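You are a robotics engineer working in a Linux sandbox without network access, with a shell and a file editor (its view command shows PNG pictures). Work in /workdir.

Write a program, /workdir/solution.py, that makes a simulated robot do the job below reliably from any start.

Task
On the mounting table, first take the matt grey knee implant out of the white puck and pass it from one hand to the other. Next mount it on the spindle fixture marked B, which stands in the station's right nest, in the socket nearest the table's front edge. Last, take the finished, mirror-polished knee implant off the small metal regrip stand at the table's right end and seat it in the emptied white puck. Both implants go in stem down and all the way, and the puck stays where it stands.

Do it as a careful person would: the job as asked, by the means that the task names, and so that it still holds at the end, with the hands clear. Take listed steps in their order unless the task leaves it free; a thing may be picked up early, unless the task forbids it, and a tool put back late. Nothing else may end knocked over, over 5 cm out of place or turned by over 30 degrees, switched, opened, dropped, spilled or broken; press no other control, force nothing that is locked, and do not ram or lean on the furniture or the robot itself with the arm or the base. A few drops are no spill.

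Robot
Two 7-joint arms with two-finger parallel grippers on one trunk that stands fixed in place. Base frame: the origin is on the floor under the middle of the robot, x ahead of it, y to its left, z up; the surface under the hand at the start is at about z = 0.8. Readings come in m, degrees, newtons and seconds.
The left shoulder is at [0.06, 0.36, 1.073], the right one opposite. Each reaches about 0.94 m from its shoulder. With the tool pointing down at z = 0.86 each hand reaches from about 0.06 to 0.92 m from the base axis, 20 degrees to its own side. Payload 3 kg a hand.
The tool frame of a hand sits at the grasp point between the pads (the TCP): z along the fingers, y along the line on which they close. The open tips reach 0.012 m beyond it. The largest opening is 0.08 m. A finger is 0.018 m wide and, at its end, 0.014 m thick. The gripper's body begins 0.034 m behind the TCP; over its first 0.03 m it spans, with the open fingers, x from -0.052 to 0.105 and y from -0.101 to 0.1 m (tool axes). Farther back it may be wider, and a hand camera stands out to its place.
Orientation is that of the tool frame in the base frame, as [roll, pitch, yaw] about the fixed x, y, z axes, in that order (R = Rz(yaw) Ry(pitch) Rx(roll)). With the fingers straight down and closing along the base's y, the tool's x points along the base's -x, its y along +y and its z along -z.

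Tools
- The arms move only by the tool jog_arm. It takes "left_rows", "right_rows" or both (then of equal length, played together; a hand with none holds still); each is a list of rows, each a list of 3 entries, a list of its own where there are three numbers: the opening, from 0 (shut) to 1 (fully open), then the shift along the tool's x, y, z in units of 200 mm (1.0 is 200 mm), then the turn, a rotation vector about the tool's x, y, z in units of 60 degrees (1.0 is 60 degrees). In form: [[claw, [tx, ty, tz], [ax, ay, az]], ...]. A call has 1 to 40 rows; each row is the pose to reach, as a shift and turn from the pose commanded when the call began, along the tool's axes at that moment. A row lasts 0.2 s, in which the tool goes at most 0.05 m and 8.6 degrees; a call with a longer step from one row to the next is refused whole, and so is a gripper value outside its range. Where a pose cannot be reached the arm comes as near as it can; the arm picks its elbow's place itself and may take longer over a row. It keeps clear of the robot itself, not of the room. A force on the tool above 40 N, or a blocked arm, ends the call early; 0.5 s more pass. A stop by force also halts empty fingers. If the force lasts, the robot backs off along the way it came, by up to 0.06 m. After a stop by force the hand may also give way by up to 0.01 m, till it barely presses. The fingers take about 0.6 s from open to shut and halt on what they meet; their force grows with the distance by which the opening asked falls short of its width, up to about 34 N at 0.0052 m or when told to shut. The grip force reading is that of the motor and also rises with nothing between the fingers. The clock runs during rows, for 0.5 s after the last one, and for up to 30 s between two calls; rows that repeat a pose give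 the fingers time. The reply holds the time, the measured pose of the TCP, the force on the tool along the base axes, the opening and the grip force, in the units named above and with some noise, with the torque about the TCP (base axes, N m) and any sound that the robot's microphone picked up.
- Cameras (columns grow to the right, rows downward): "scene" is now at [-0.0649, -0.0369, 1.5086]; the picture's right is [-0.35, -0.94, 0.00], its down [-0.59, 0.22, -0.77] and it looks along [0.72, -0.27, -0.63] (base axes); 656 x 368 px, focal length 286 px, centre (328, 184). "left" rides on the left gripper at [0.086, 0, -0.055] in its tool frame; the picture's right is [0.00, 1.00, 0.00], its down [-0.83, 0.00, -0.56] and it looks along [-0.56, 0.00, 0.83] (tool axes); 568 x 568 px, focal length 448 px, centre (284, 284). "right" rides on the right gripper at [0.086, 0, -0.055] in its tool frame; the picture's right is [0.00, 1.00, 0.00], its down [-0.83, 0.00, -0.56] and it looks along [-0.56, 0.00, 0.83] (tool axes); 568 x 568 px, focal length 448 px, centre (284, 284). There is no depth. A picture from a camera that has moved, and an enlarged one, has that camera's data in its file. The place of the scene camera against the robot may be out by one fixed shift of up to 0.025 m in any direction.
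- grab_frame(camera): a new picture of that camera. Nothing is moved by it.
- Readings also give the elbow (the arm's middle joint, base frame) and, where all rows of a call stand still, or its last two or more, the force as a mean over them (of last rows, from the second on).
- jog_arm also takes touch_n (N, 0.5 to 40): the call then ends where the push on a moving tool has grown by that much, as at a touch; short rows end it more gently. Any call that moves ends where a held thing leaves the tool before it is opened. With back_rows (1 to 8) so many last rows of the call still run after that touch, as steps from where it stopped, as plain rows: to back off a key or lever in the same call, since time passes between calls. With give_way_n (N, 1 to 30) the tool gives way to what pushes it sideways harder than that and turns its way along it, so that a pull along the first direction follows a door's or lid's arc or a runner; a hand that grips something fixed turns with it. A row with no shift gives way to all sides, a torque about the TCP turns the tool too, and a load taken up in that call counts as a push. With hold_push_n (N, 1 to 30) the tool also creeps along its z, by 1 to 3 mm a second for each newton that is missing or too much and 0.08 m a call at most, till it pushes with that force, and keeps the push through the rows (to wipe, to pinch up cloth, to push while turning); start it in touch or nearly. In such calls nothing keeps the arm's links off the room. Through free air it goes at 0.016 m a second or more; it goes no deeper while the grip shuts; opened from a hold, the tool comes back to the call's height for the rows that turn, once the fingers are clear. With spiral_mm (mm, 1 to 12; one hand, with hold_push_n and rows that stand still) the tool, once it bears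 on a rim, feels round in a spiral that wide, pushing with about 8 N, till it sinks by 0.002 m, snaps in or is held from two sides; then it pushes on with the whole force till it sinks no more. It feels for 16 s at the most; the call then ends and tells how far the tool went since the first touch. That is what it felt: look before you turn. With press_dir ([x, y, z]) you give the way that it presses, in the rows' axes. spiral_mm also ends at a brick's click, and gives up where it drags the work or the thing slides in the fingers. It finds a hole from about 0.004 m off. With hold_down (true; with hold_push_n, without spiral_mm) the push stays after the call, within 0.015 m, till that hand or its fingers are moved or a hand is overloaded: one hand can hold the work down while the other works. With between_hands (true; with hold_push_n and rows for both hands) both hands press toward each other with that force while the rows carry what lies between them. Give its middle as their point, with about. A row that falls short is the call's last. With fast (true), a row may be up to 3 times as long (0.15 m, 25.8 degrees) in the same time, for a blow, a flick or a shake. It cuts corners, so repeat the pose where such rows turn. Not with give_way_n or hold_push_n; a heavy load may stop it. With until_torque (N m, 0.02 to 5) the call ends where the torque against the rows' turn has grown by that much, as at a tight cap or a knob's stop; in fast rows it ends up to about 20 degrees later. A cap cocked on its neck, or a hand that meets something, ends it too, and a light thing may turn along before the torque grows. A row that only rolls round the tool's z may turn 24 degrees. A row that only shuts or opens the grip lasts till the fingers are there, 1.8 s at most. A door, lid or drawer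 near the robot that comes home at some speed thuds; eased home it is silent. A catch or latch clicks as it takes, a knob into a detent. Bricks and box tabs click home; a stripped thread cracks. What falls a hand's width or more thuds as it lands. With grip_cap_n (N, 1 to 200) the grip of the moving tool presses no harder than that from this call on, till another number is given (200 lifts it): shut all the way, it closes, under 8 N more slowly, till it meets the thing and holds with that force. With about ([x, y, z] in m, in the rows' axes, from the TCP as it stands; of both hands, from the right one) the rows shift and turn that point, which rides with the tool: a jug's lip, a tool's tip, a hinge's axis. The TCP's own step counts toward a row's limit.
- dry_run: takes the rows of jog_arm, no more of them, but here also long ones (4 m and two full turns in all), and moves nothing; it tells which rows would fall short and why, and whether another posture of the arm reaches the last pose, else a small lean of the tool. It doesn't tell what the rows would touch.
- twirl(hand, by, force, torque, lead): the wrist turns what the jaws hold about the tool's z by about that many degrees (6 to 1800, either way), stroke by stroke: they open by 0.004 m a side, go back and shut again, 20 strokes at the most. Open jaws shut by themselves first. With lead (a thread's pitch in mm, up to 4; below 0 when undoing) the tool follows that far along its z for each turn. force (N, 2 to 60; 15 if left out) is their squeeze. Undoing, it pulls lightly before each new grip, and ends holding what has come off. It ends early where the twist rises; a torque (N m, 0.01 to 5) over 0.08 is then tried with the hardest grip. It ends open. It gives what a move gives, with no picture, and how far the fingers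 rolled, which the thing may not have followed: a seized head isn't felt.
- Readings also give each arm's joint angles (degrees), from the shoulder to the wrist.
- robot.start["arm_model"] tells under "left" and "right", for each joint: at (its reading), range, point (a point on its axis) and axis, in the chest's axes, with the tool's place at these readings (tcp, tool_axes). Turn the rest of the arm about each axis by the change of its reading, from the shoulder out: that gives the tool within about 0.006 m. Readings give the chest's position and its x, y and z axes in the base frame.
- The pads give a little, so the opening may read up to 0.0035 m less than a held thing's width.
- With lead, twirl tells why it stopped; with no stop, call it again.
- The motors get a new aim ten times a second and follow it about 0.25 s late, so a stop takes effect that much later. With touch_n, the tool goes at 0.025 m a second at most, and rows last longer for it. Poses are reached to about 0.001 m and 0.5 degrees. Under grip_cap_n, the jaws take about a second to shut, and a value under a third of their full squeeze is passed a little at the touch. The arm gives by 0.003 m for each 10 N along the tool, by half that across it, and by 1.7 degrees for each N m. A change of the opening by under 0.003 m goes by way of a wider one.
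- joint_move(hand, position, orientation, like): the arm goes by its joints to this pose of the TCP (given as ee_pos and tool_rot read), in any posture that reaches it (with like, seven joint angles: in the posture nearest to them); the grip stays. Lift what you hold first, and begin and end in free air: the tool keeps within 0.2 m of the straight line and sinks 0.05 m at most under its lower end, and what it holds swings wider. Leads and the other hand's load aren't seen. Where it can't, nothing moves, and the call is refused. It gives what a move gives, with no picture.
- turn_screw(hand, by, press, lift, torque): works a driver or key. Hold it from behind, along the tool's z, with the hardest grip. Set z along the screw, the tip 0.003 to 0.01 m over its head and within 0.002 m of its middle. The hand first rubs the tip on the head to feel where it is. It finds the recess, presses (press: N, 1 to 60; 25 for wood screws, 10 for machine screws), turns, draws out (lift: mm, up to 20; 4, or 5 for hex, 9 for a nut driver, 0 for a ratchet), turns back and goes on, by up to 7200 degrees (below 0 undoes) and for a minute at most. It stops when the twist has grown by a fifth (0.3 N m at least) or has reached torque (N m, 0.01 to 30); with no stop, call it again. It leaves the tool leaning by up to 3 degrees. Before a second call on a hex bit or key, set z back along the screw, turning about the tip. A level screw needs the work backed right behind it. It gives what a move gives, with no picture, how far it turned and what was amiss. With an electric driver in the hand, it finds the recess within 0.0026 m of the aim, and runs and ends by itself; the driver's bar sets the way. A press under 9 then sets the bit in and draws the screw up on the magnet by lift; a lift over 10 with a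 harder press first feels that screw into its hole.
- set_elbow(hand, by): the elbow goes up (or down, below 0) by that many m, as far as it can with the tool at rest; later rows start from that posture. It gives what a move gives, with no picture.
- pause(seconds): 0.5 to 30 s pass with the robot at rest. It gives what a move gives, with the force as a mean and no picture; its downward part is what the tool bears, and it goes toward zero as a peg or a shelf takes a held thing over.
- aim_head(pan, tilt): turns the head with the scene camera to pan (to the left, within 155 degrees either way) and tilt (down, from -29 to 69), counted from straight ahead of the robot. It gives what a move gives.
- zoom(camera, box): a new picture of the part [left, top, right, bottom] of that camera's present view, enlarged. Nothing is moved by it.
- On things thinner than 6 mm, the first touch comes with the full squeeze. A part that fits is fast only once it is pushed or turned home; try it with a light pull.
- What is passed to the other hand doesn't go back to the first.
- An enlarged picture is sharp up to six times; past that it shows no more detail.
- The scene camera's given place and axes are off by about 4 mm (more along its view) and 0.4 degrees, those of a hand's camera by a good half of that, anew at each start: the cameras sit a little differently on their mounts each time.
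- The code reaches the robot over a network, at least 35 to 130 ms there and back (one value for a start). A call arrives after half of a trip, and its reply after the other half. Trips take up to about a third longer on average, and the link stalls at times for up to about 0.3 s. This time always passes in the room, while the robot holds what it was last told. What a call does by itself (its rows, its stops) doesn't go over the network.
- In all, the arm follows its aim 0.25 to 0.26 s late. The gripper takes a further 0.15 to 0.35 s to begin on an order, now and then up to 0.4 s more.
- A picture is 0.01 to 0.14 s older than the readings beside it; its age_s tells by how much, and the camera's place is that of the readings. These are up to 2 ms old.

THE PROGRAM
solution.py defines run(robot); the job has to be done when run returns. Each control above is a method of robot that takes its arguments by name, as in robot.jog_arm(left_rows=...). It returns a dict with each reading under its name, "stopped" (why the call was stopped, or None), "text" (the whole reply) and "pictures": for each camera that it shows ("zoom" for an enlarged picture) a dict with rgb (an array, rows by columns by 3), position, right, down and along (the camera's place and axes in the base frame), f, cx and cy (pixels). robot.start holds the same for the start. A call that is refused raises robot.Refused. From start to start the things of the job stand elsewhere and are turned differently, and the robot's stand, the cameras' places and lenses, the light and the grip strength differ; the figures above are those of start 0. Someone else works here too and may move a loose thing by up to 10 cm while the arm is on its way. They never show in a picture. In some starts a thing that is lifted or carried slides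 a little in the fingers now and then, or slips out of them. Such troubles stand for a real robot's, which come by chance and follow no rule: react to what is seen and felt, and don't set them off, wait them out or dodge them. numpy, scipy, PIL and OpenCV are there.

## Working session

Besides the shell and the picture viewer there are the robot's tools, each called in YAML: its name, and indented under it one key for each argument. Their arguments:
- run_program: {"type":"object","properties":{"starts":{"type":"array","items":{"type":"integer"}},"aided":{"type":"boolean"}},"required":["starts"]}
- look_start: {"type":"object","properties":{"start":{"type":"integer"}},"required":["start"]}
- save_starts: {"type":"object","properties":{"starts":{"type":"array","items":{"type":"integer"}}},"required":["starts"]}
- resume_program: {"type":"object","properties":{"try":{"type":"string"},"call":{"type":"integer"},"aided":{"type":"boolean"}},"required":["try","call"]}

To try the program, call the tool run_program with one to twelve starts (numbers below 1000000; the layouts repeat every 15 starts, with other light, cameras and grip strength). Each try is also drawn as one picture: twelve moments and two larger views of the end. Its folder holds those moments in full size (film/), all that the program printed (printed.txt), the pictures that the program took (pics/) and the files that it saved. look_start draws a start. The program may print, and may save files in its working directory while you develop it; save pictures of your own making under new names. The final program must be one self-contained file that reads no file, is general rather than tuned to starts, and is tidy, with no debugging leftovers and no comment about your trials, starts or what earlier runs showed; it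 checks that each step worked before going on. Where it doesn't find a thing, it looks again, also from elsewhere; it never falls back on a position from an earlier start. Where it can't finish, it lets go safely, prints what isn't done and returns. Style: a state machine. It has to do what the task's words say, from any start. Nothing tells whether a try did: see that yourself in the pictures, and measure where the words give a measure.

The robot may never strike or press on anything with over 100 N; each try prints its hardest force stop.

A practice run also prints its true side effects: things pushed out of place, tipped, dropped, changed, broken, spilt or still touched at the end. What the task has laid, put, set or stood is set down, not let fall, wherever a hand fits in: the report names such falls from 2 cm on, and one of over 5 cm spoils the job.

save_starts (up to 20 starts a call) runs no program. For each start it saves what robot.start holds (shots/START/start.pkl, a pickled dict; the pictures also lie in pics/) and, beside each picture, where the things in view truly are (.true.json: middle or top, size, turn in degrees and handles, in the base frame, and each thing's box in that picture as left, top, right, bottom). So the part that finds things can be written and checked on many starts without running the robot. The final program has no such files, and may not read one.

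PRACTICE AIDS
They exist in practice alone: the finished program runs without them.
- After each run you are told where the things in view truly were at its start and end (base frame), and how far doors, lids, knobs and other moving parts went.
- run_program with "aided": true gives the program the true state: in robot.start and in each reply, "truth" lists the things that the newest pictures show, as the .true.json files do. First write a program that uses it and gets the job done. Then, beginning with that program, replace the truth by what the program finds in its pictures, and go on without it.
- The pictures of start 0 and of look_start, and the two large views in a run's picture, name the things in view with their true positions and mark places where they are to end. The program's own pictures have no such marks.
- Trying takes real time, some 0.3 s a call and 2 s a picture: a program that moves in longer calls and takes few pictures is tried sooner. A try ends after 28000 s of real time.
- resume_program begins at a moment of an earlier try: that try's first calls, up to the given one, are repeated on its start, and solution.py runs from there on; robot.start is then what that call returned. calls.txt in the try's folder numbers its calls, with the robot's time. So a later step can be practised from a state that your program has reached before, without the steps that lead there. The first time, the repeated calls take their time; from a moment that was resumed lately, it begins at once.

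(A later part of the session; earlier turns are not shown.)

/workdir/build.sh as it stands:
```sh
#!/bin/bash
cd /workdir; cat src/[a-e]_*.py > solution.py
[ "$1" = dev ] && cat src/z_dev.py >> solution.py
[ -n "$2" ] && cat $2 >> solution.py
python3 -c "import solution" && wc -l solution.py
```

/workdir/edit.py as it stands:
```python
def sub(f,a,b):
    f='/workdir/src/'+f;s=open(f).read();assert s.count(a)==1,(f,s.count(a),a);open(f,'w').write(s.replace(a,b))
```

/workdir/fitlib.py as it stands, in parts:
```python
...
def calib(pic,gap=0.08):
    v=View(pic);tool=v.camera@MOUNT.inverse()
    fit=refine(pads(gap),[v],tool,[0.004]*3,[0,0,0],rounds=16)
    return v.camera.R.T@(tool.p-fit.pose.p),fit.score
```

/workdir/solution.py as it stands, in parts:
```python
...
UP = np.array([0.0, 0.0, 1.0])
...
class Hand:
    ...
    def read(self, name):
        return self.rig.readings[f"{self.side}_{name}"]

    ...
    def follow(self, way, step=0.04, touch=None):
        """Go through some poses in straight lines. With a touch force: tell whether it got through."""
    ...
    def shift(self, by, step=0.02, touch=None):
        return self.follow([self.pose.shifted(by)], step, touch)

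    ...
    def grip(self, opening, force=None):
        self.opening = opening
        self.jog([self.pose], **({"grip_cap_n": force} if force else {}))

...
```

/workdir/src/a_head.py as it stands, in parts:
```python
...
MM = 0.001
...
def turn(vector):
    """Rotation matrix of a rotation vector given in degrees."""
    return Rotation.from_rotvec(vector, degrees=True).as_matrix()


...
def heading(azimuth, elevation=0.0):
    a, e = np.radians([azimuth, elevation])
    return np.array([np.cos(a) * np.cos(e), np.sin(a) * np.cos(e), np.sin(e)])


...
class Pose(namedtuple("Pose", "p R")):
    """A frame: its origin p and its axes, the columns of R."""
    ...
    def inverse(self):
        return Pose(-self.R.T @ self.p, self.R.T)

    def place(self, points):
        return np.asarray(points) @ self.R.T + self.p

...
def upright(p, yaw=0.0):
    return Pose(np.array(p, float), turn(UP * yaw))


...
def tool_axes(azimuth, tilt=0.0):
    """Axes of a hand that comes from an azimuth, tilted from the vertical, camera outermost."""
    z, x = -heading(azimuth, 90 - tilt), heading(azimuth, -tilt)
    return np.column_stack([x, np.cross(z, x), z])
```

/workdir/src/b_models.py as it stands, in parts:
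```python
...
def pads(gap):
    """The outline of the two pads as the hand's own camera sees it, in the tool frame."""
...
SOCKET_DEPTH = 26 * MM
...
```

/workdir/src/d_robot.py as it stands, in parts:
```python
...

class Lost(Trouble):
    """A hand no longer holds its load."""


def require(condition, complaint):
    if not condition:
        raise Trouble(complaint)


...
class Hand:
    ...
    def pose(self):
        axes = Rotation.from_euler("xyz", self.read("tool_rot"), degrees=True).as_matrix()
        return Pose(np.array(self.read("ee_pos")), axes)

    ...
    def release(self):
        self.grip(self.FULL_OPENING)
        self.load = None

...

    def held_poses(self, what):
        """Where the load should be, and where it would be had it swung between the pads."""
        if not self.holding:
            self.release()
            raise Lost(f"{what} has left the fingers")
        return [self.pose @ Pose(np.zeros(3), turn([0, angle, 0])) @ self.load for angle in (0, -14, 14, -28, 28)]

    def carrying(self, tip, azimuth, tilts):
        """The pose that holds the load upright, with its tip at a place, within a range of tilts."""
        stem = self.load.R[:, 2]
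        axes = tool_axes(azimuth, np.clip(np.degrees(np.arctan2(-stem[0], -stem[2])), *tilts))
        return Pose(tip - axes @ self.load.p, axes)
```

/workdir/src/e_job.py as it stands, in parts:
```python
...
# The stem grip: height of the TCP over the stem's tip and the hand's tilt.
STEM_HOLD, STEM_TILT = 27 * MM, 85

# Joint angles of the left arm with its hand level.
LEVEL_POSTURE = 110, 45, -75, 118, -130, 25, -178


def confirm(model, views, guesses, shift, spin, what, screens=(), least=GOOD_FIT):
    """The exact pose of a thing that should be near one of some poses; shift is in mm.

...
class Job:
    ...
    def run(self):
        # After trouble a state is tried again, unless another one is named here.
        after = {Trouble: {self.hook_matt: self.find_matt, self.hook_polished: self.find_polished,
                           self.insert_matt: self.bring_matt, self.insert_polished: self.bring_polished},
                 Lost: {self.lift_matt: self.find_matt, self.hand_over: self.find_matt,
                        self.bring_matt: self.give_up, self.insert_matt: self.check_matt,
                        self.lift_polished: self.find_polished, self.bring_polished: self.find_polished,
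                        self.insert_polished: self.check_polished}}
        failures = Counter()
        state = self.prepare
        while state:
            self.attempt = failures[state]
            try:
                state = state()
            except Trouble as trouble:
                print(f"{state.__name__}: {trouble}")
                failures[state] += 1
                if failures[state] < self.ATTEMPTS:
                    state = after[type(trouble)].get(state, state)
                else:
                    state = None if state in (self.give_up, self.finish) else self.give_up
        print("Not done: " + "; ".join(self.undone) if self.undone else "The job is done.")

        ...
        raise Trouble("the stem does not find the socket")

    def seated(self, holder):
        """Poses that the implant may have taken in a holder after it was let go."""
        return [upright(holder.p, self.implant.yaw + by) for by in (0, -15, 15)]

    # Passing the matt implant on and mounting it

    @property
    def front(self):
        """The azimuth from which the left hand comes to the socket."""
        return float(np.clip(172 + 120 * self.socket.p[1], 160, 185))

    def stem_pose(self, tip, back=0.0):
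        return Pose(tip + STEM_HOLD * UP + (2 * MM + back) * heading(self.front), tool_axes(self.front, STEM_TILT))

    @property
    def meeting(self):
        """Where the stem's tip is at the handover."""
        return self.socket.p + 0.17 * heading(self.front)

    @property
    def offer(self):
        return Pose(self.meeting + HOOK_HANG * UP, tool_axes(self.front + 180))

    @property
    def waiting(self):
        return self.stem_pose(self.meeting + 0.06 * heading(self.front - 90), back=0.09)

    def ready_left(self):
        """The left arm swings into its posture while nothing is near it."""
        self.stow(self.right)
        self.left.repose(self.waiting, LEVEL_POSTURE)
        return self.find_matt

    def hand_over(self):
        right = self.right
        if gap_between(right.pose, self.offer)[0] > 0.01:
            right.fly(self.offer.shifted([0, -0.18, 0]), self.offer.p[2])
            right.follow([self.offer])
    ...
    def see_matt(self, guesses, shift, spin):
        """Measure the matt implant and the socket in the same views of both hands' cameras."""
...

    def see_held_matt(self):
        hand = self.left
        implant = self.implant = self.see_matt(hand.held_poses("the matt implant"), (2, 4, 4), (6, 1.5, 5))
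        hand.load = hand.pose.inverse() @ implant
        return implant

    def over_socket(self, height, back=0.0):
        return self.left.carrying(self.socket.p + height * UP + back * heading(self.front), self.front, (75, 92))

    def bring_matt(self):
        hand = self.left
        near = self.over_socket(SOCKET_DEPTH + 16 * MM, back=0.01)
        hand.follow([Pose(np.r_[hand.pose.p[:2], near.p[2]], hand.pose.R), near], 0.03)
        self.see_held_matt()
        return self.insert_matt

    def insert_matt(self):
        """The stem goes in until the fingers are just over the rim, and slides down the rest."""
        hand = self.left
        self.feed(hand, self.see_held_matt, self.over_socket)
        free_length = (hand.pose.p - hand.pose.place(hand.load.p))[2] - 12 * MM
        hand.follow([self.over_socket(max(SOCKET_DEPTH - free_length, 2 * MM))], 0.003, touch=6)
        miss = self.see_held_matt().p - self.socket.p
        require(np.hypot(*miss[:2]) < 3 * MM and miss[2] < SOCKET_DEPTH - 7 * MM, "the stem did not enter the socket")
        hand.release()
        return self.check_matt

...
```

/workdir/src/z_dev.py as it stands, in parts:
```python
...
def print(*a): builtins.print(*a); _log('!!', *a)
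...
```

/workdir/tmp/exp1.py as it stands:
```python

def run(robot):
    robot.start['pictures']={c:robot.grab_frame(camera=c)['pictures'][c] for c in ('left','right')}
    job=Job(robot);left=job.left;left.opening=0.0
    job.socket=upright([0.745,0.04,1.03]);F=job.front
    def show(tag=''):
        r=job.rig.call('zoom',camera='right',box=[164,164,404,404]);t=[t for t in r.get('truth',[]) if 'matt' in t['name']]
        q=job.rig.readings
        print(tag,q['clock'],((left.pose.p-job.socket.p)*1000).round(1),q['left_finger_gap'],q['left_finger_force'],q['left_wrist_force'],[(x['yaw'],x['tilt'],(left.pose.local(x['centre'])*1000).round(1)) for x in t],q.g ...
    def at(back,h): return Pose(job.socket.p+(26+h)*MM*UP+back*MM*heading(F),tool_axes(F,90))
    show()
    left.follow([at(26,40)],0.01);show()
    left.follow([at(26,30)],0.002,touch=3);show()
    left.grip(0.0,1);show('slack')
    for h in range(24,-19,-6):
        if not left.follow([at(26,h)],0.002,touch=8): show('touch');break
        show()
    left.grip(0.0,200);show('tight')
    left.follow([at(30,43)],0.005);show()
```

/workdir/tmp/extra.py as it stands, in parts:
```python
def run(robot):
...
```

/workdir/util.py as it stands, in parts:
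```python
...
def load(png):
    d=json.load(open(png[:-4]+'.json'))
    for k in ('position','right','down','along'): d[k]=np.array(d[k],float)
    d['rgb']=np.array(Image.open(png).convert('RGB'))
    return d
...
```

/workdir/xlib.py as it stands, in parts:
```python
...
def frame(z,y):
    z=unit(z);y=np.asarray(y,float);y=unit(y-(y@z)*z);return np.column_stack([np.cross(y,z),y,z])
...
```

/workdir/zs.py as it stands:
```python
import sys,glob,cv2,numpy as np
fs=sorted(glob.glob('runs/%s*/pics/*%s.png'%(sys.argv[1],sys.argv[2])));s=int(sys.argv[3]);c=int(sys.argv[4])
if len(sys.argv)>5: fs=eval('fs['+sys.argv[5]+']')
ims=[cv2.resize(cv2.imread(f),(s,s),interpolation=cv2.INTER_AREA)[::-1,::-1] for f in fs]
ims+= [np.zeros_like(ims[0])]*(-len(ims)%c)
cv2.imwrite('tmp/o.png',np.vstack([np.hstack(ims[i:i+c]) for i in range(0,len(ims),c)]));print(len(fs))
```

View /workdir/tmp/o.png

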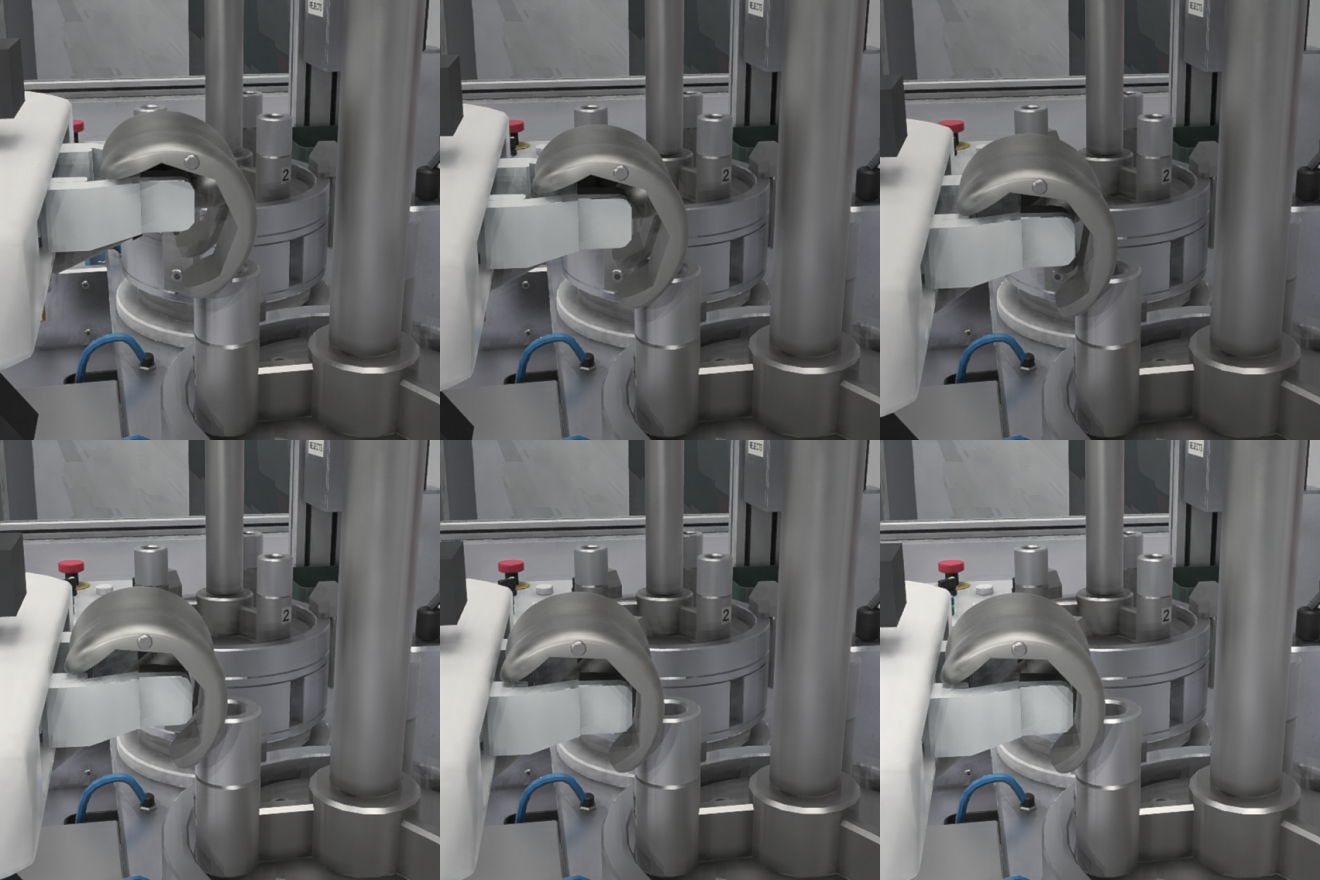

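```bash
cd /workdir && python3 - <<'E'
s=open('tmp/exp1.py').read()
s=s[:s.index("    left.follow([at(26,40)]")]+'''    def arc(h): return at(-15+np.sqrt(49.5**2-(h+8.75)**2),h)
    left.follow([at(14.5,40)],0.01);show()
    left.follow([at(14.5,31)],0.002,touch=3);show()
    left.grip(0.0,1);show('slack')
    for h in range(26,-20,-5):
        if not left.follow([arc(h)],0.002,touch=8): show('touch');break
        show()
    left.grip(0.0,200);show('tight')
    left.shift(0.065*UP,0.005);show()
'''
open('tmp/exp1.py','w').write(s)
E
cat src/[a-e]_*.py tmp/exp1.py > solution.py
```

```text
(no output)
```

resume_program:
  try: "040_start123456"
  call: 44
  aided: true

```text
start 123456: the program ran to its end; ended at 117 s after 33 calls; force stops 0; side effects: casting is still touched; picture: runs/055_start123456/film.png
truly, at the start (base frame, m): matt knee implant middle [0.552, -0.25, 0.859], turned -90.0 degrees; fixture B socket 1 top [0.745, 0.04, 1.03], turned -110.0 degrees; polished knee implant middle [0.595, -0.6, 1.029], turned -30.0 degrees; white puck socket top [0.552, -0.25, 0.82], turned -90.0 degrees
truly, at the end (base frame, m): matt knee implant middle [0.711, 0.042, 1.111], turned -94.0 degrees; fixture B socket 1 top [0.745, 0.04, 1.03], turned -110.0 degrees; polished knee implant middle [0.595, -0.6, 1.029], turned -30.0 degrees; white puck socket top [0.552, -0.25, 0.82], turned -90.0 degrees; spindle fixture middle [0.8, 0.04, 1.19], turned -90.0 degrees; right turning nest middle [0.8, 0.04, 0.959], turned to 0.0 degrees (shut 0.0, open 360.0); catch tray middle [0.717, 0.03, 0.807], turned -90.0 degrees; spindle fixture middle [0.8, 0.36, 1.19], turned -90.0 degrees; left turning nest middle [0.8, 0.36, 0.959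], turned to 0.0 degrees (shut 0.0, open 360.0); carrier puck middle [0.552, -0.25, 0.823], turned -90.0 degrees; catch tray middle [0.717, 0.35, 0.807], turned -90.0 degrees
truly, parts that move: right turning nest turns from 0 (shut) to 360 (open) degrees: -0 at the start, -0 to -0 on the way, 0 at the end; left turning nest turns from 0 (shut) to 360 (open) degrees: 0 at the start, 0 to 0 on the way, 0 at the end
 89.7 [-12.3   0.6  67.9] 0.0119 22.7 [0.4, 0.3, -3.3] [(-93.0, 70, array([ 9.4,  0.1, -4.9]))] None None
 91.1 [-14.2   0.5  66.4] 0.0119 22.8 [-0.1, -0.6, -2.7] [(-93.0, 65, array([ 9.4,  0.2, -4.9]))] None None
 93.2 [-14.6   0.7  56.9] 0.0119 23.3 [-1.3, 0.2, -2.1] [(-93.0, 65, array([ 8.9, -0. , -5.5]))] None None
slack 94.5 [-14.5   1.   56.9] 0.012 2.7 [0.0, 1.3, -1.4] [(-93.0, 65, array([ 8.9, -0.3, -5.5]))] None None
 96.3 [-20.    0.9  52.7] 0.0124 2.7 [-1.3, -0.5, 1.7] [(-93.0, 58, array([ 7.7, -0.2, -5. ]))] None None
 98.1 [-24.5   1.7  46.7] 0.0124 2.9 [-0.6, 0.3, -0.2] [(-94.0, 48, array([ 5.7,  0.1, -3.5]))] None None
 99.7 [-28.2   1.4  42. ] 0.0124 2.7 [0.0, 0.7, 0.4] [(-93.0, 41, array([ 5. ,  0.5, -2.8]))] None None
 101.4 [-30.9   1.7  36.2] 0.0123 2.4 [-1.3, -0.9, -0.3] [(-94.0, 34, array([ 2.2,  0.2, -2.1]))] None None
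 103.0 [-32.    1.7  32.8] 0.0124 2.7 [-2.0, 1.2, -0.2] [(-94.0, 29, array([ 0.8,  0.2, -1. ]))] None None
 104.6 [-32.9   1.9  27. ] 0.0124 2.7 [0.4, 0.4, -0.6] [(-93.0, 22, array([-2. ,  0.1, -0.1]))] None None
 106.2 [-34.8   1.8  22.3] 0.0124 2.6 [-1.1, -0.2, -1.2] [(-93.0, 18, array([-3.7,  0.2,  0.8]))] None None
 107.9 [-34.5   1.8  16.4] 0.0124 2.9 [-3.2, -0.6, -0.7] [(-94.0, 12, array([-6.6,  0.2,  0.5]))] None None
 110.0 [-33.8   2.4  11.6] 0.0124 2.4 [-1.9, 1.0, -1.1] [(-94.0, 7, array([-8.4, -0.4, -0.1]))] None None
 111.6 [-33.5   2.3   7.9] 0.0124 2.5 [-1.4, 0.2, -1.9] [(-94.0, 3, array([-10.1,  -0.3,  -0.5]))] None None
tight 113.0 [-33.9   2.2   7.8] 0.0118 23.3 [-1.2, -1.3, -2.4] [(-94.0, 4, array([-10.2,  -0.2,  -0.2]))] None None
 116.6 [-33.3   2.1  71.9] 0.0118 23.2 [0.2, 0.1, -3.3] [(-94.0, 8, array([-9.1, -0.1, -0.8]))] None None
```

```bash
cd /workdir && python3 zs.py 055 zoom 360 4 '-13:-1'
```

```text
12
```

View /workdir/tmp/o.png

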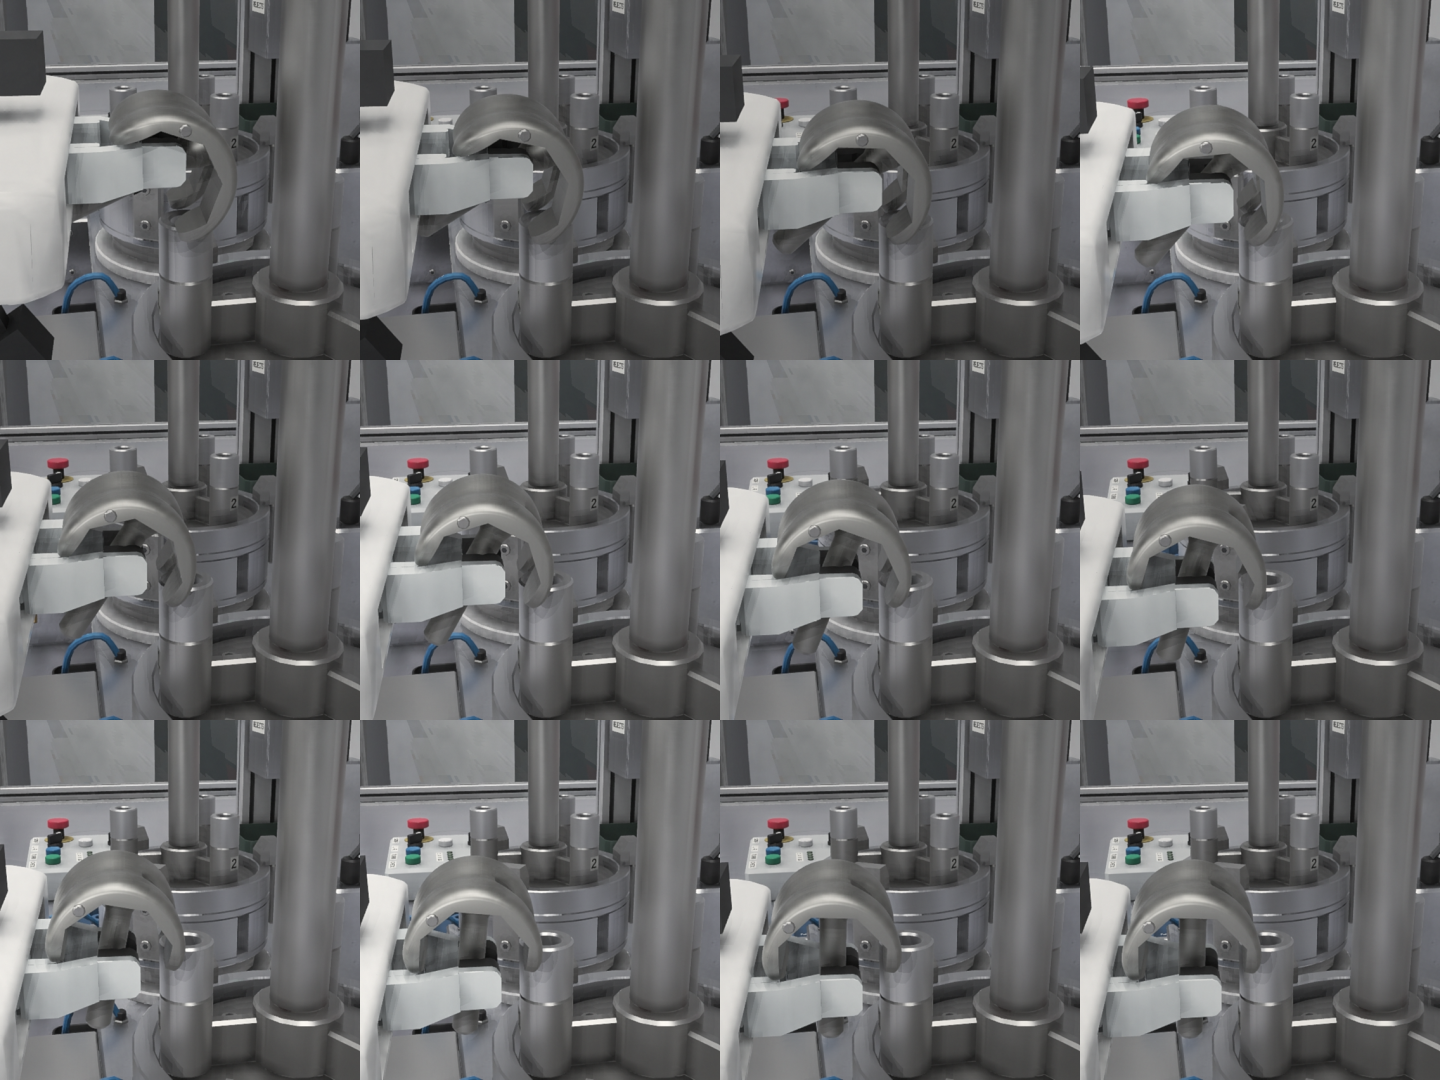

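```bash
cd /workdir && cat edit.py && python3 - <<'E'
from edit import sub
D,J='src/d_robot.py','src/e_job.py'
sub(D,'''class Lost(Trouble):
    """A hand no longer holds its load."""
''','''class Lost(Trouble):
    """A hand no longer holds its load."""


class Slipped(Trouble):
    """A load has tipped over in the fingers."""
''')
sub(D,'''    def held_poses(self, what):
        """Where the load should be, and where it would be had it swung between the pads."""
        if not self.holding:
            self.release()
            raise Lost(f"{what} has left the fingers")
        return [self.pose @ Pose(np.zeros(3), turn([0, angle, 0])) @ self.load for angle in (0, -14, 14, -28, 28)]
''','''    def swung(self, angle, pivot=(0, 0, 0)):
        """The load after a swing between the pads, about a point in the tool frame."""
        axes = turn([0, angle, 0])
        return Pose(pivot - axes @ pivot, axes) @ self.load

    def held_poses(self, what):
        """Where the load should be, and where it would be had it swung."""
        if not self.holding:
            self.release()
            raise Lost(f"{what} has left the fingers")
        return [self.pose @ self.swung(angle) for angle in (0, -14, 14, -28, 28)]
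''')
sub(J,'''STEM_HOLD, STEM_TILT = 27 * MM, 85
''','''STEM_HOLD, STEM_TILT = 27 * MM, 85

# The points on which the two ends of an implant's shell bear, in its own frame.
SHELL_ENDS = np.array([[0, -21.5, 35], [0, 27, 46]]) * MM

# Caps on the squeeze: one that only guides the stem, and one that is no cap.
SLACK_FORCE, FULL_FORCE = 1, 200
''')
sub(J,'''                           self.insert_matt: self.bring_matt, self.insert_polished: self.bring_polished},
''','''                           self.insert_matt: self.bring_matt, self.set_upright: self.bring_matt,
                           self.insert_polished: self.bring_polished},
                 Slipped: {self.bring_matt: self.set_upright, self.insert_matt: self.set_upright},
''')
sub(J,'''    def see_held_matt(self):
        hand = self.left
        implant = self.implant = self.see_matt(hand.held_poses("the matt implant"), (2, 4, 4), (6, 1.5, 5))
        hand.load = hand.pose.inverse() @ implant
        return implant
''','''    @property
    def tipping(self):
        """How far the held implant's head has tipped away from the left hand."""
        stem = self.left.load.R[:, 2]
        return float(np.degrees(np.arctan2(stem[2], -stem[0])))

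    def rolled(self, tipping):
        """The left hand's load at another tipping: it rolls over the shell's end that lies on the fingers."""
        near_end = min(self.left.load.place(SHELL_ENDS), key=lambda p: p[2])
        return self.left.swung(tipping - self.tipping, near_end)

    def entered(self, implant):
        miss = implant.p - self.socket.p
        return np.hypot(*miss[:2]) < 3 * MM and miss[2] < SOCKET_DEPTH - 7 * MM

    def see_held_matt(self):
        hand = self.left
        guesses = hand.held_poses("the matt implant") + [hand.pose @ self.rolled(a) for a in range(5, 70, 15)]
        implant = self.implant = self.see_matt(guesses, (2, 4, 4), (6, 1.5, 5))
        hand.load = hand.pose.inverse() @ implant
        if self.tipping > 6 and not self.entered(implant):
            raise Slipped("the matt implant has tipped over in the fingers")
        return implant
''')
sub(J,'''    def over_socket(self, height, back=0.0):
        return self.left.carrying(self.socket.p + height * UP + back * heading(self.front), self.front, (75, 92))

    def bring_matt(self):
        hand = self.left
        near = self.over_socket(SOCKET_DEPTH + 16 * MM, back=0.01)
        hand.follow([Pose(np.r_[hand.pose.p[:2], near.p[2]], hand.pose.R), near], 0.03)
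        self.see_held_matt()
        return self.insert_matt
''','''    def over_socket(self, height):
        return self.left.carrying(self.socket.p + height * UP, self.front, (75, 92))

    def hover(self, goal):
        """Go over a pose, at a height where the implant clears the socket however it lies in the fingers."""
        height = self.socket.p[2] + SOCKET_DEPTH + STEM_HOLD + 16 * MM
        self.left.follow([Pose(np.r_[pose.p[:2], height], pose.R) for pose in (self.left.pose, goal)], 0.03)

    def bring_matt(self):
        self.hover(self.stem_pose(self.socket.p, back=0.01))
        self.see_held_matt()
        return self.insert_matt

    def set_upright(self):
        """With the shell's far end on the socket's rim and a slack grip, the hand sinks till the stem is down."""
        hand, axes = self.left, tool_axes(self.front, 90)
        rim = self.socket.p + SOCKET_DEPTH * UP + 2 * MM * heading(self.front)
        far_end = max(SHELL_ENDS, key=lambda end: hand.load.place(end)[2])
        loads = [self.rolled(tipping) for tipping in np.linspace(self.tipping, -7, 12)]
        arc = [Pose(rim - axes @ load.place(far_end), axes) for load in loads]
        self.hover(arc[0])
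        hand.follow(arc[:1], 0.002, touch=3)
        hand.grip(0.0, SLACK_FORCE)
        try:
            hand.follow(arc, 0.002, touch=8)
        finally:
            hand.grip(0.0, FULL_FORCE)
        hand.load = loads[-1]
        hand.shift(0.012 * heading(self.front, 20), 0.002)
        return self.bring_matt
''')
sub(J,'''        miss = self.see_held_matt().p - self.socket.p
        require(np.hypot(*miss[:2]) < 3 * MM and miss[2] < SOCKET_DEPTH - 7 * MM, "the stem did not enter the socket")
''','''        require(self.entered(self.see_held_matt()), "the stem did not enter the socket")
''')
E
./build.sh dev; cat summ.py
```

```text
def sub(f,a,b):
    f='/workdir/src/'+f;s=open(f).read();assert s.count(a)==1,(f,s.count(a),a);open(f,'w').write(s.replace(a,b))
1141 solution.py
import sys,glob,re
for d in sorted(glob.glob('runs/%s*'%sys.argv[1]),key=lambda d:int(d.split('start')[1])):
    L=open(d+'/log.txt').read().split('\n');st=None;o=[]
    for l in L:
        l=re.sub(' +',' ',l)
        if l.startswith('=='): st=l[3:]
        elif l.startswith('!!') and 'is done' not in l: o.append('\n     '+l+'\n    ')
        elif l.startswith(('fit','search')) and 'pads' not in l and 'none' not in l:
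            m=re.search(r'ERR \[(.*?)\]',l);e=max(abs(float(x)) for x in m.group(1).split()) if m else None
            r=re.search(r'rival (\S+)',l)
            o.append('%s%s%s%s'%(l.split()[1][:3].lower(),re.search(r'score (\S+)',l).group(1)[1:],'/'+r.group(1)[1:] if r else '','(%.1f)'%e if e and e>1 and 'scene' not in l else ''))
        elif 'stopped in' in l: o.append('[stop %s]'%l.split()[0])
    print(d[5:],' '.join(o))Traceback (most recent call last):
  File "<stdin>", line 3, in <module>
  File "/workdir/edit.py", line 2, in sub
    f='/workdir/src/'+f;s=open(f).read();assert s.count(a)==1,(f,s.count(a),a);open(f,'w').write(s.replace(a,b))
                          ~~~~^^^
FileNotFoundError: [Errno 2] No such file or directory: '/workdir/src/src/d_robot.py'
```

run_program:
  starts: [123456,2012]
  aided: true

```text
start 123456: the program ran to its end; ended at 218 s after 100 calls; force stops 0; side effects: none; picture: runs/056_start123456/film.png
truly, at the start (base frame, m): matt knee implant middle [0.552, -0.25, 0.859], turned -90.0 degrees; fixture B socket 1 top [0.745, 0.04, 1.03], turned -110.0 degrees; polished knee implant middle [0.595, -0.6, 1.029], turned -30.0 degrees; white puck socket top [0.552, -0.25, 0.82], turned -90.0 degrees
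truly, at the end (base frame, m): matt knee implant middle [0.743, 0.04, 1.069], turned -93.0 degrees; fixture B socket 1 top [0.745, 0.04, 1.03], turned -110.0 degrees; polished knee implant middle [0.553, -0.252, 0.859], turned 30.0 degrees; white puck socket top [0.552, -0.25, 0.82], turned -90.0 degrees; right turning nest middle [0.8, 0.04, 0.959], turned to 0.0 degrees (shut 0.0, open 360.0); catch tray middle [0.717, 0.03, 0.807], turned -90.0 degrees; spindle fixture middle [0.8, 0.04, 1.19], turned -90.0 degrees; left turning nest middle [0.8, 0.36, 0.959], turned to 0.0 degrees (shut 0.0, open 360.0); catch tray middle [0.717, 0.35, 0.807], turned -90.0 degrees; spindle fixture middle [0.8, 0.36, 1.19], turned -90.0 degrees; middle table drawer middle [0.52, 0.307, 0.665], slid to 0.0 (shut 0.0, open 0.38); carrier puck middle [0.552, -0.25, 0.823], turned -90.0 degrees
truly, parts that move: right turning nest turns from 0 (shut) to 360 (open) degrees: -0 at the start, -0 to -0 on the way, 0 at the end; left turning nest turns from 0 (shut) to 360 (open) degrees: 0 at the start, 0 to 0 on the way, 0 at the end; middle table drawer slides from 0 (shut) to 380 (open) mm: 0 at the start, 0 to 0 on the way, 0 at the end; right table drawer slides from 0 (shut) to 380 (open) mm: 0 at the start, 0 to 0 on the way, 0 at the end
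The job is done.

start 2012: the program ran to its end; ended at 243 s after 108 calls; force stops 0; side effects: none; picture: runs/056_start2012/film.png
truly, at the start (base frame, m): matt knee implant middle [0.578, -0.3, 0.859], turned -90.0 degrees; fixture B socket 1 top [0.795, -0.01, 1.03], turned -110.0 degrees; polished knee implant middle [0.645, -0.65, 1.029], turned -30.0 degrees; white puck socket top [0.578, -0.3, 0.82], turned -90.0 degrees
truly, at the end (base frame, m): matt knee implant middle [0.796, -0.01, 1.069], turned -99.0 degrees; fixture B socket 1 top [0.795, -0.01, 1.03], turned -110.0 degrees; polished knee implant middle [0.579, -0.302, 0.859], turned 30.0 degrees; white puck socket top [0.578, -0.3, 0.82], turned -90.0 degrees; right turning nest middle [0.85, -0.01, 0.959], turned to 0.0 degrees (shut 0.0, open 360.0); catch tray middle [0.743, -0.02, 0.807], turned -90.0 degrees; spindle fixture middle [0.85, -0.01, 1.19], turned -90.0 degrees; catch tray middle [0.743, 0.3, 0.807], turned -90.0 degrees; left turning nest middle [0.85, 0.31, 0.959], turned to 0.0 degrees (shut 0.0, open 360.0); spindle fixture middle [0.85, 0.31, 1.19], turned -90.0 degrees; middle table drawer middle [0.57, 0.257, 0.665], slid to 0.0 (shut 0.0, open 0.38)
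truly, parts that move: right turning nest turns from 0 (shut) to 360 (open) degrees: -0 at the start, -0 to -0 on the way, 0 at the end; left turning nest turns from 0 (shut) to 360 (open) degrees: 0 at the start, 0 to 0 on the way, 0 at the end; middle table drawer slides from 0 (shut) to 380 (open) mm: 0 at the start, 0 to 0 on the way, 0 at the end; right table drawer slides from 0 (shut) to 380 (open) mm: 0 at the start, 0 to 0 on the way, 0 at the end
The job is done.
```

```bash
cd /workdir && python3 - <<'E'
from edit import sub
D,J='d_robot.py','e_job.py'
sub(D,'''class Lost(Trouble):
    """A hand no longer holds its load."""
''','''class Lost(Trouble):
    """A hand no longer holds its load."""


class Slipped(Trouble):
    """A load has tipped over in the fingers."""
''')
sub(D,'''    def held_poses(self, what):
        """Where the load should be, and where it would be had it swung between the pads."""
        if not self.holding:
            self.release()
            raise Lost(f"{what} has left the fingers")
        return [self.pose @ Pose(np.zeros(3), turn([0, angle, 0])) @ self.load for angle in (0, -14, 14, -28, 28)]
''','''    def swung(self, angle, pivot=(0, 0, 0)):
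        """The load after a swing between the pads, about a point in the tool frame."""
        axes = turn([0, angle, 0])
        return Pose(pivot - axes @ pivot, axes) @ self.load

    def held_poses(self, what):
        """Where the load should be, and where it would be had it swung."""
        if not self.holding:
            self.release()
            raise Lost(f"{what} has left the fingers")
        return [self.pose @ self.swung(angle) for angle in (0, -14, 14, -28, 28)]
''')
sub(J,'''STEM_HOLD, STEM_TILT = 27 * MM, 85
''','''STEM_HOLD, STEM_TILT = 27 * MM, 85

# The points on which the two ends of an implant's shell bear, in its own frame.
SHELL_ENDS = np.array([[0, -21.5, 35], [0, 27, 46]]) * MM

# Caps on the squeeze: one that only guides the stem, and one that is no cap.
SLACK_FORCE, FULL_FORCE = 1, 200
''')
sub(J,'''                           self.insert_matt: self.bring_matt, self.insert_polished: self.bring_polished},
''','''                           self.insert_matt: self.bring_matt, self.set_upright: self.bring_matt,
                           self.insert_polished: self.bring_polished},
                 Slipped: {self.bring_matt: self.set_upright, self.insert_matt: self.set_upright},
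''')
sub(J,'''    def see_held_matt(self):
        hand = self.left
        implant = self.implant = self.see_matt(hand.held_poses("the matt implant"), (2, 4, 4), (6, 1.5, 5))
        hand.load = hand.pose.inverse() @ implant
        return implant
''','''    @property
    def tipping(self):
        """How far the held implant's head has tipped away from the left hand."""
        stem = self.left.load.R[:, 2]
        return float(np.degrees(np.arctan2(stem[2], -stem[0])))

    def rolled(self, tipping):
        """The left hand's load at another tipping: it rolls over the shell's end that lies on the fingers."""
        near_end = min(self.left.load.place(SHELL_ENDS), key=lambda p: p[2])
        return self.left.swung(tipping - self.tipping, near_end)

    def entered(self, implant):
        miss = implant.p - self.socket.p
        return np.hypot(*miss[:2]) < 3 * MM and miss[2] < SOCKET_DEPTH - 7 * MM

    def see_held_matt(self):
        hand = self.left
        guesses = hand.held_poses("the matt implant") + [hand.pose @ self.rolled(a) for a in range(5, 70, 15)]
        implant = self.implant = self.see_matt(guesses, (2, 4, 4), (6, 1.5, 5))
        hand.load = hand.pose.inverse() @ implant
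        if self.tipping > 6 and not self.entered(implant):
            raise Slipped("the matt implant has tipped over in the fingers")
        return implant
''')
sub(J,'''    def over_socket(self, height, back=0.0):
        return self.left.carrying(self.socket.p + height * UP + back * heading(self.front), self.front, (75, 92))

    def bring_matt(self):
        hand = self.left
        near = self.over_socket(SOCKET_DEPTH + 16 * MM, back=0.01)
        hand.follow([Pose(np.r_[hand.pose.p[:2], near.p[2]], hand.pose.R), near], 0.03)
        self.see_held_matt()
        return self.insert_matt
''','''    def over_socket(self, height):
        return self.left.carrying(self.socket.p + height * UP, self.front, (75, 92))

    def hover(self, goal):
        """Go over a pose, at a height where the implant clears the socket however it lies in the fingers."""
        height = self.socket.p[2] + SOCKET_DEPTH + STEM_HOLD + 16 * MM
        self.left.follow([Pose(np.r_[pose.p[:2], height], pose.R) for pose in (self.left.pose, goal)], 0.03)

    def bring_matt(self):
        self.hover(self.stem_pose(self.socket.p, back=0.01))
        self.see_held_matt()
        return self.insert_matt

    def set_upright(self):
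        """With the shell's far end on the socket's rim and a slack grip, the hand sinks till the stem is down."""
        hand, axes = self.left, tool_axes(self.front, 90)
        rim = self.socket.p + SOCKET_DEPTH * UP + 2 * MM * heading(self.front)
        far_end = max(SHELL_ENDS, key=lambda end: hand.load.place(end)[2])
        loads = [self.rolled(tipping) for tipping in np.linspace(self.tipping, -7, 12)]
        arc = [Pose(rim - axes @ load.place(far_end), axes) for load in loads]
        self.hover(arc[0])
        hand.follow(arc[:1], 0.002, touch=3)
        hand.grip(0.0, SLACK_FORCE)
        try:
            hand.follow(arc, 0.002, touch=8)
        finally:
            hand.grip(0.0, FULL_FORCE)
        hand.load = loads[-1]
        hand.shift(0.012 * heading(self.front, 20), 0.002)
        return self.bring_matt
''')
sub(J,'''        miss = self.see_held_matt().p - self.socket.p
        require(np.hypot(*miss[:2]) < 3 * MM and miss[2] < SOCKET_DEPTH - 7 * MM, "the stem did not enter the socket")
''','''        require(self.entered(self.see_held_matt()), "the stem did not enter the socket")
''')
E
cat > tmp/mk.py <<'E'
# offsets of the hand cameras of a recorded clean run
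exec(open('/workdir/fitlib.py').read())
r=sys.argv[1]
for s in ('left','right'):
    print(s,calib(load(sorted(glob.glob('runs/%s/pics/*%s.png'%(r,s)))[1])))
E
python3 tmp/mk.py 040_start123456; python3 - <<'E'
import pickle,numpy as np
R=pickle.load(open('/workdir/runs/056_start123456/fits.pkl','rb'))
for r in R[:16]: print(r['state'],r['model'],r['views'],np.round(r['pose'][0],4))
E
grep -n -A14 '== bring_matt' runs/056_start123456/log.txt | cut -c1-260
```

```text
left (array([-0.,  0.,  0.]), 0.7504506984255933)
right (array([0., 0., 0.]), 0.7305969629815284)
prepare pads [('002_left', array([0, 0, 0]))] [0.3478 0.4199 1.2492]
prepare pads [('004_right', array([0, 0, 0]))] [ 0.4171 -0.454   1.299 ]
find_fixture STATION [('007_scene', array([0, 0, 0]))] [0.7935 0.0462 1.0313]
find_fixture FIXTURE [('009_zoom', array([0.0038036 , 0.00305932, 0.00178953])), ('011_zoom', array([0.0038036 , 0.00305932, 0.00178953]))] [0.7998 0.0397 1.0288]
find_matt FULL_PUCK [('017_scene', array([0, 0, 0]))] [ 0.5381 -0.2429  0.8225]
find_matt PUCK [('019_right', array([0.0038036 , 0.00305932, 0.00178953])), ('021_right', array([0.0038036 , 0.00305932, 0.00178953]))] [ 0.5522 -0.2503  0.8171]
find_matt IMPLANT [('019_right', array([0.0038036 , 0.00305932, 0.00178953])), ('021_right', array([0.0038036 , 0.00305932, 0.00178953]))] [ 0.5521 -0.2501  0.8181]
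hook_matt IMPLANT [('023_right', array([0.0038036 , 0.00305932, 0.00178953]))] [ 0.5538 -0.2502  0.8199]
hook_matt IMPLANT [('026_right', array([0.0038036 , 0.00305932, 0.00178953]))] [ 0.553  -0.2503  0.82  ]
lift_matt IMPLANT [('032_right', array([0.0038036 , 0.00305932, 0.00178953]))] [ 0.553  -0.2502  0.8745]
hand_over IMPLANT [('035_right', array([0.0038036 , 0.00305932, 0.00178953]))] [0.5756 0.0491 1.0288]
bring_matt IMPLANT [('045_left', array([-0.00042275,  0.0009799 ,  0.00056501])), ('046_zoom', array([0.0038036 , 0.00305932, 0.00178953]))] [0.7331 0.0404 1.0711]
bring_matt SOCKET [('045_left', array([-0.00042275,  0.0009799 ,  0.00056501])), ('046_zoom', array([0.0038036 , 0.00305932, 0.00178953]))] [0.7455 0.04   1.0302]
insert_matt IMPLANT [('048_left', array([-0.00042275,  0.0009799 ,  0.00056501])), ('049_zoom', array([0.0038036 , 0.00305932, 0.00178953]))] [0.7432 0.0401 1.0607]
insert_matt SOCKET [('048_left', array([-0.00042275,  0.0009799 ,  0.00056501])), ('049_zoom', array([0.0038036 , 0.00305932, 0.00178953]))] [0.7452 0.0398 1.0304]
insert_matt IMPLANT [('052_left', array([-0.00042275,  0.0009799 ,  0.00056501])), ('053_zoom', array([0.0038036 , 0.00305932, 0.00178953]))] [0.7459 0.0395 1.0405]
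50:== bring_matt
51-   44 t92 jog left 10 [0.7325, 0.0405, 1.0978] g11.6 F [0.2, -0.6, -3.0] q [84, 42, -69, 100, -136, 16, -181]  
52-fit IMPLANT ['045_left', '046_zoom'] score 0.45 p [ 733.1   40.4 1071.1] yaw -93.4 lean 2.9 ERR [ 0.1  0.5 -0.9] yaw -0.4 tilt 2.9/1 moved [-0.2 -1.8 -0.4] n/f 0.45 0.45 0.25 0.45 0.24 0.43
53-fit SOCKET ['045_left', '046_zoom'] score 0.33 p [ 745.5   40.  1030.2] yaw 0.0 lean 0.0 ERR [0.5 0.  0.2] yaw 0.0 tilt 0.0/0 moved [0.7 0.5 1.4] n/f 0.30 0.33
54-== insert_matt
55-   47 t98 jog left 4 [0.7428, 0.0398, 1.0889] g11.6 F [-0.3, -0.4, -3.1] q [83, 44, -67, 99, -137, 20, -179]  
56-fit IMPLANT ['048_left', '049_zoom'] score 0.43 p [ 743.2   40.1 1060.7] yaw -93.2 lean 2.4 ERR [ 0.8 -0.  -1.4] yaw -0.2 tilt 2.4/1 moved [-0.1 -1.7 -1.6] n/f 0.43 0.44 0.44 0.44 0.26 0.43
57-fit SOCKET ['048_left', '049_zoom'] score 0.36 p [ 745.2   39.8 1030.4] yaw 0.0 lean 0.0 ERR [ 0.2 -0.2  0.4] yaw 0.0 tilt 0.0/0 moved [-0.3 -0.2  0.2] n/f 0.36 0.37
58-   50 t106 jog left 22 [0.7438, 0.0399, 1.0799] g11.6 F [0.1, -0.7, -3.5] q [83, 46, -67, 100, -136, 24, -178]  
59-   51 t108 jog left 6 [0.7441, 0.0398, 1.0689] g11.6 F [-0.6, -0.1, -3.0] q [83, 47, -66, 100, -136, 24, -178]  
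60-fit IMPLANT ['052_left', '053_zoom'] score 0.42 p [ 745.9   39.5 1040.5] yaw -93.0 lean 0.9 ERR [ 0.5  0.  -1.5] yaw -0.0 tilt 0.9/1 moved [ 0.4  0.4 -0.2] n/f 0.42 0.42 0.42 0.43 0.20 0.15
61-fit SOCKET ['052_left', '053_zoom'] score 0.43 p [ 745.2   40.  1030.3] yaw 0.0 lean 0.0 ERR [ 0.2 -0.   0.3] yaw 0.0 tilt 0.0/0 moved [ 0.   0.2 -0.1] n/f 0.43 0.43
62-   54 t111 jog left 1 [0.7431, 0.0396, 1.0687] g80.2 F [0.6, 0.1, -0.2] q [83, 47, -66, 101, -136, 25, -177]  
63-== check_matt
64-   55 t113 jog left 7 [0.6737, 0.0446, 1.0675] g80.2 F [0.5, 0.6, -0.7] q [96, 38, -73, 114, -137, 24, -181]  
```

```bash
cd /workdir && cat > tmp/body.py <<'E'
left.opening=0.0
left.load=job.stem_pose(np.zeros(3)).inverse()@upright([0,0,0],job.front+90)
del job.undone[0]
job.prepare=job.bring_matt;job.find_polished=lambda:None
job.run()
E
python3 resume.py 056_start123456 44 tmp/body.py && ./build.sh dev tmp/extra.py
```

```text
1210 solution.py
```

resume_program:
  try: "040_start123456"
  call: 43
  aided: true

```text
start 123456: the program ran to its end; ended at 139 s after 25 calls; force stops 0; side effects: none; picture: runs/057_start123456/film.png
truly, at the start (base frame, m): matt knee implant middle [0.552, -0.25, 0.859], turned -90.0 degrees; fixture B socket 1 top [0.745, 0.04, 1.03], turned -110.0 degrees; polished knee implant middle [0.595, -0.6, 1.029], turned -30.0 degrees; white puck socket top [0.552, -0.25, 0.82], turned -90.0 degrees
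truly, at the end (base frame, m): matt knee implant middle [0.745, 0.04, 1.069], turned -93.0 degrees; fixture B socket 1 top [0.745, 0.04, 1.03], turned -110.0 degrees; polished knee implant middle [0.595, -0.6, 1.029], turned -30.0 degrees; white puck socket top [0.552, -0.25, 0.82], turned -90.0 degrees; spindle fixture middle [0.8, 0.04, 1.19], turned -90.0 degrees; right turning nest middle [0.8, 0.04, 0.959], turned to 0.0 degrees (shut 0.0, open 360.0); catch tray middle [0.717, 0.03, 0.807], turned -90.0 degrees; left turning nest middle [0.8, 0.36, 0.959], turned to 0.0 degrees (shut 0.0, open 360.0); carrier puck middle [0.552, -0.25, 0.823], turned -90.0 degrees; catch tray middle [0.717, 0.35, 0.807], turned -90.0 degrees; spindle fixture middle [0.8, 0.36, 1.19], turned -90.0 degrees; middle table drawer middle [0.52, 0.307, 0.665], slid to 0.0 (shut 0.0, open 0.38)
truly, parts that move: right turning nest turns from 0 (shut) to 360 (open) degrees: -0 at the start, -0 to -0 on the way, 0 at the end; left turning nest turns from 0 (shut) to 360 (open) degrees: 0 at the start, 0 to 0 on the way, 0 at the end; middle table drawer slides from 0 (shut) to 380 (open) mm: 0 at the start, 0 to 0 on the way, 0 at the end
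Not done: seating the polished implant in the puck
```

```bash
cd /workdir && cut -c1-270 runs/057*/log.txt
```

```text
== bring_matt
   1 t90 jog left 10 [0.7338, 0.0403, 1.0973] g11.6 F [-0.1, -0.6, -2.7] q [84, 43, -69, 100, -136, 16, -181]  
fit IMPLANT ['002_left', '003_zoom'] score 0.51 p [ 735.6   40.7 1071. ] yaw -93.7 lean 0.3 ERR [ 0.8  0.8 -1. ] yaw -0.7 tilt 0.3/0 moved [-0.6 -0.3  0.7] n/f 0.51 0.51 0.52 0.52 0.15 0.51 0.52 0.21 0.16 0.09 0.12
fit SOCKET ['002_left', '003_zoom'] score 0.41 p [ 745.3   40.2 1028.7] yaw 0.0 lean 0.0 ERR [ 0.3  0.2 -1.3] yaw 0.0 tilt 0.0/0 moved [ 0.6  0.6 -0. ] n/f 0.41 0.41
== insert_matt
   4 t97 jog left 4 [0.7428, 0.0391, 1.087] g11.6 F [0.8, 0.6, -3.6] q [82, 44, -67, 98, -136, 17, -180]  
fit IMPLANT ['005_left', '006_zoom'] score 0.51 p [ 744.8   39.8 1060.5] yaw -93.1 lean 0.7 ERR [ 0.2  0.5 -1.5] yaw -0.1 tilt 0.7/0 moved [-0.   0.2 -0.3] n/f 0.51 0.51 0.51 0.32 0.31 0.41 0.51 0.51 0.20 0.05 0.15
fit SOCKET ['005_left', '006_zoom'] score 0.41 p [ 745.4   40.5 1028.6] yaw 0.0 lean 0.0 ERR [ 0.4  0.5 -1.4] yaw 0.0 tilt 0.0/0 moved [ 0.1  0.4 -0.1] n/f 0.41 0.41
   7 t108 jog left 25 [0.7427, 0.0405, 1.0772] g11.6 F [0.6, 0.0, -3.1] q [82, 45, -66, 99, -137, 18, -179]  
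   8 t110 jog left 6 [0.7432, 0.04, 1.0657] g11.6 F [0.2, -0.6, -2.2] q [82, 46, -66, 99, -137, 20, -178]  
fit IMPLANT ['009_left', '010_zoom'] score 0.46 p [ 745.4   40.7 1039.3] yaw -93.1 lean 0.5 ERR [ 0.1  0.6 -0.7] yaw -0.1 tilt 0.5/1 moved [-0.2 -0.3  0.1] n/f 0.46 0.46 0.44 0.22 0.36 0.15 0.46 0.17 0.16 0.15 0.16
fit SOCKET ['009_left', '010_zoom'] score 0.42 p [ 745.4   40.5 1028.6] yaw 0.0 lean 0.0 ERR [ 0.4  0.5 -1.4] yaw 0.0 tilt 0.0/0 moved [-0. -0.  0.] n/f 0.42 0.42
   11 t116 jog left 1 [0.7433, 0.0398, 1.0662] g80.0 F [-0.4, 0.3, -0.1] q [82, 46, -66, 99, -136, 19, -179]  
== check_matt
   12 t118 jog left 7 [0.6738, 0.0447, 1.066] g80.0 F [0.0, -0.2, -0.7] q [96, 38, -73, 114, -137, 24, -180]  
fit IMPLANT ['013_left', '014_zoom'] score 0.50 p [ 745.6   39.8 1029.4] yaw -92.3 lean 3.4 ERR [ 0.3  0.1 -0.7] yaw -0.3 tilt 3.4/3 moved [0.7 0.3 0.8] n/f 0.44 0.50 0.50 0.50
fit SOCKET ['013_left', '014_zoom'] score 0.45 p [ 745.4   40.3 1028.8] yaw 0.0 lean 0.0 ERR [ 0.4  0.3 -1.2] yaw 0.0 tilt 0.0/0 moved [ 0.  -0.2  0.2] n/f 0.45 0.45
== straighten
   15 t122 jog left 1 [0.6739, 0.0446, 1.066] g0.0 F [0.7, 0.8, -0.7] q [96, 38, -73, 114, -137, 24, -180]  
   16 t124 jog left 5 [0.6971, 0.0429, 1.0774] g0.0 F [0.4, 0.1, -0.9] q [92, 40, -71, 109, -135, 21, -182]  
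   17 t128 jog left 27 [0.705, 0.0425, 1.0776] g0.0 F [-0.4, -0.6, -0.5] q [90, 40, -70, 107, -137, 21, -181] stopped in row 18 (left hand): the force on the tool changed by as much as was asked; the  
   18 t132 jog left 18 [0.6977, 0.0431, 1.0775] g0.0 F [-0.8, 0.6, -0.5] q [91, 40, -71, 108, -137, 21, -181]  
   19 t133 jog left 1 [0.6977, 0.0431, 1.0775] g79.9 F [0.0, 0.0, 0.2] q [91, 40, -71, 108, -137, 21, -181]  
   20 t135 jog left 4 [0.6738, 0.0442, 1.0657] g79.9 F [-0.1, 0.2, 0.2] q [96, 39, -73, 114, -135, 24, -181]  
fit IMPLANT ['021_left', '022_zoom'] score 0.49 p [ 745.7   40.1 1029. ] yaw -93.2 lean 0.4 ERR [ 0.6  0.4 -1. ] yaw -0.2 tilt 0.4/0 moved [0.2 0.3 0.1] n/f 0.49 0.49 0.49 0.49
fit SOCKET ['021_left', '022_zoom'] score 0.44 p [ 745.2   40.4 1028.8] yaw 0.0 lean 0.0 ERR [ 0.2  0.4 -1.2] yaw 0.0 tilt 0.0/0 moved [-0.2  0.2 -0. ] n/f 0.44 0.44
== clear_left
   23 t139 jog left 8 [0.4862, 0.1145, 1.055] g79.9 F [0.5, 0.0, -0.8] q [148, 42, -108, 151, -134, 28, -177]  
!! Not done: seating the polished implant in the puck
```

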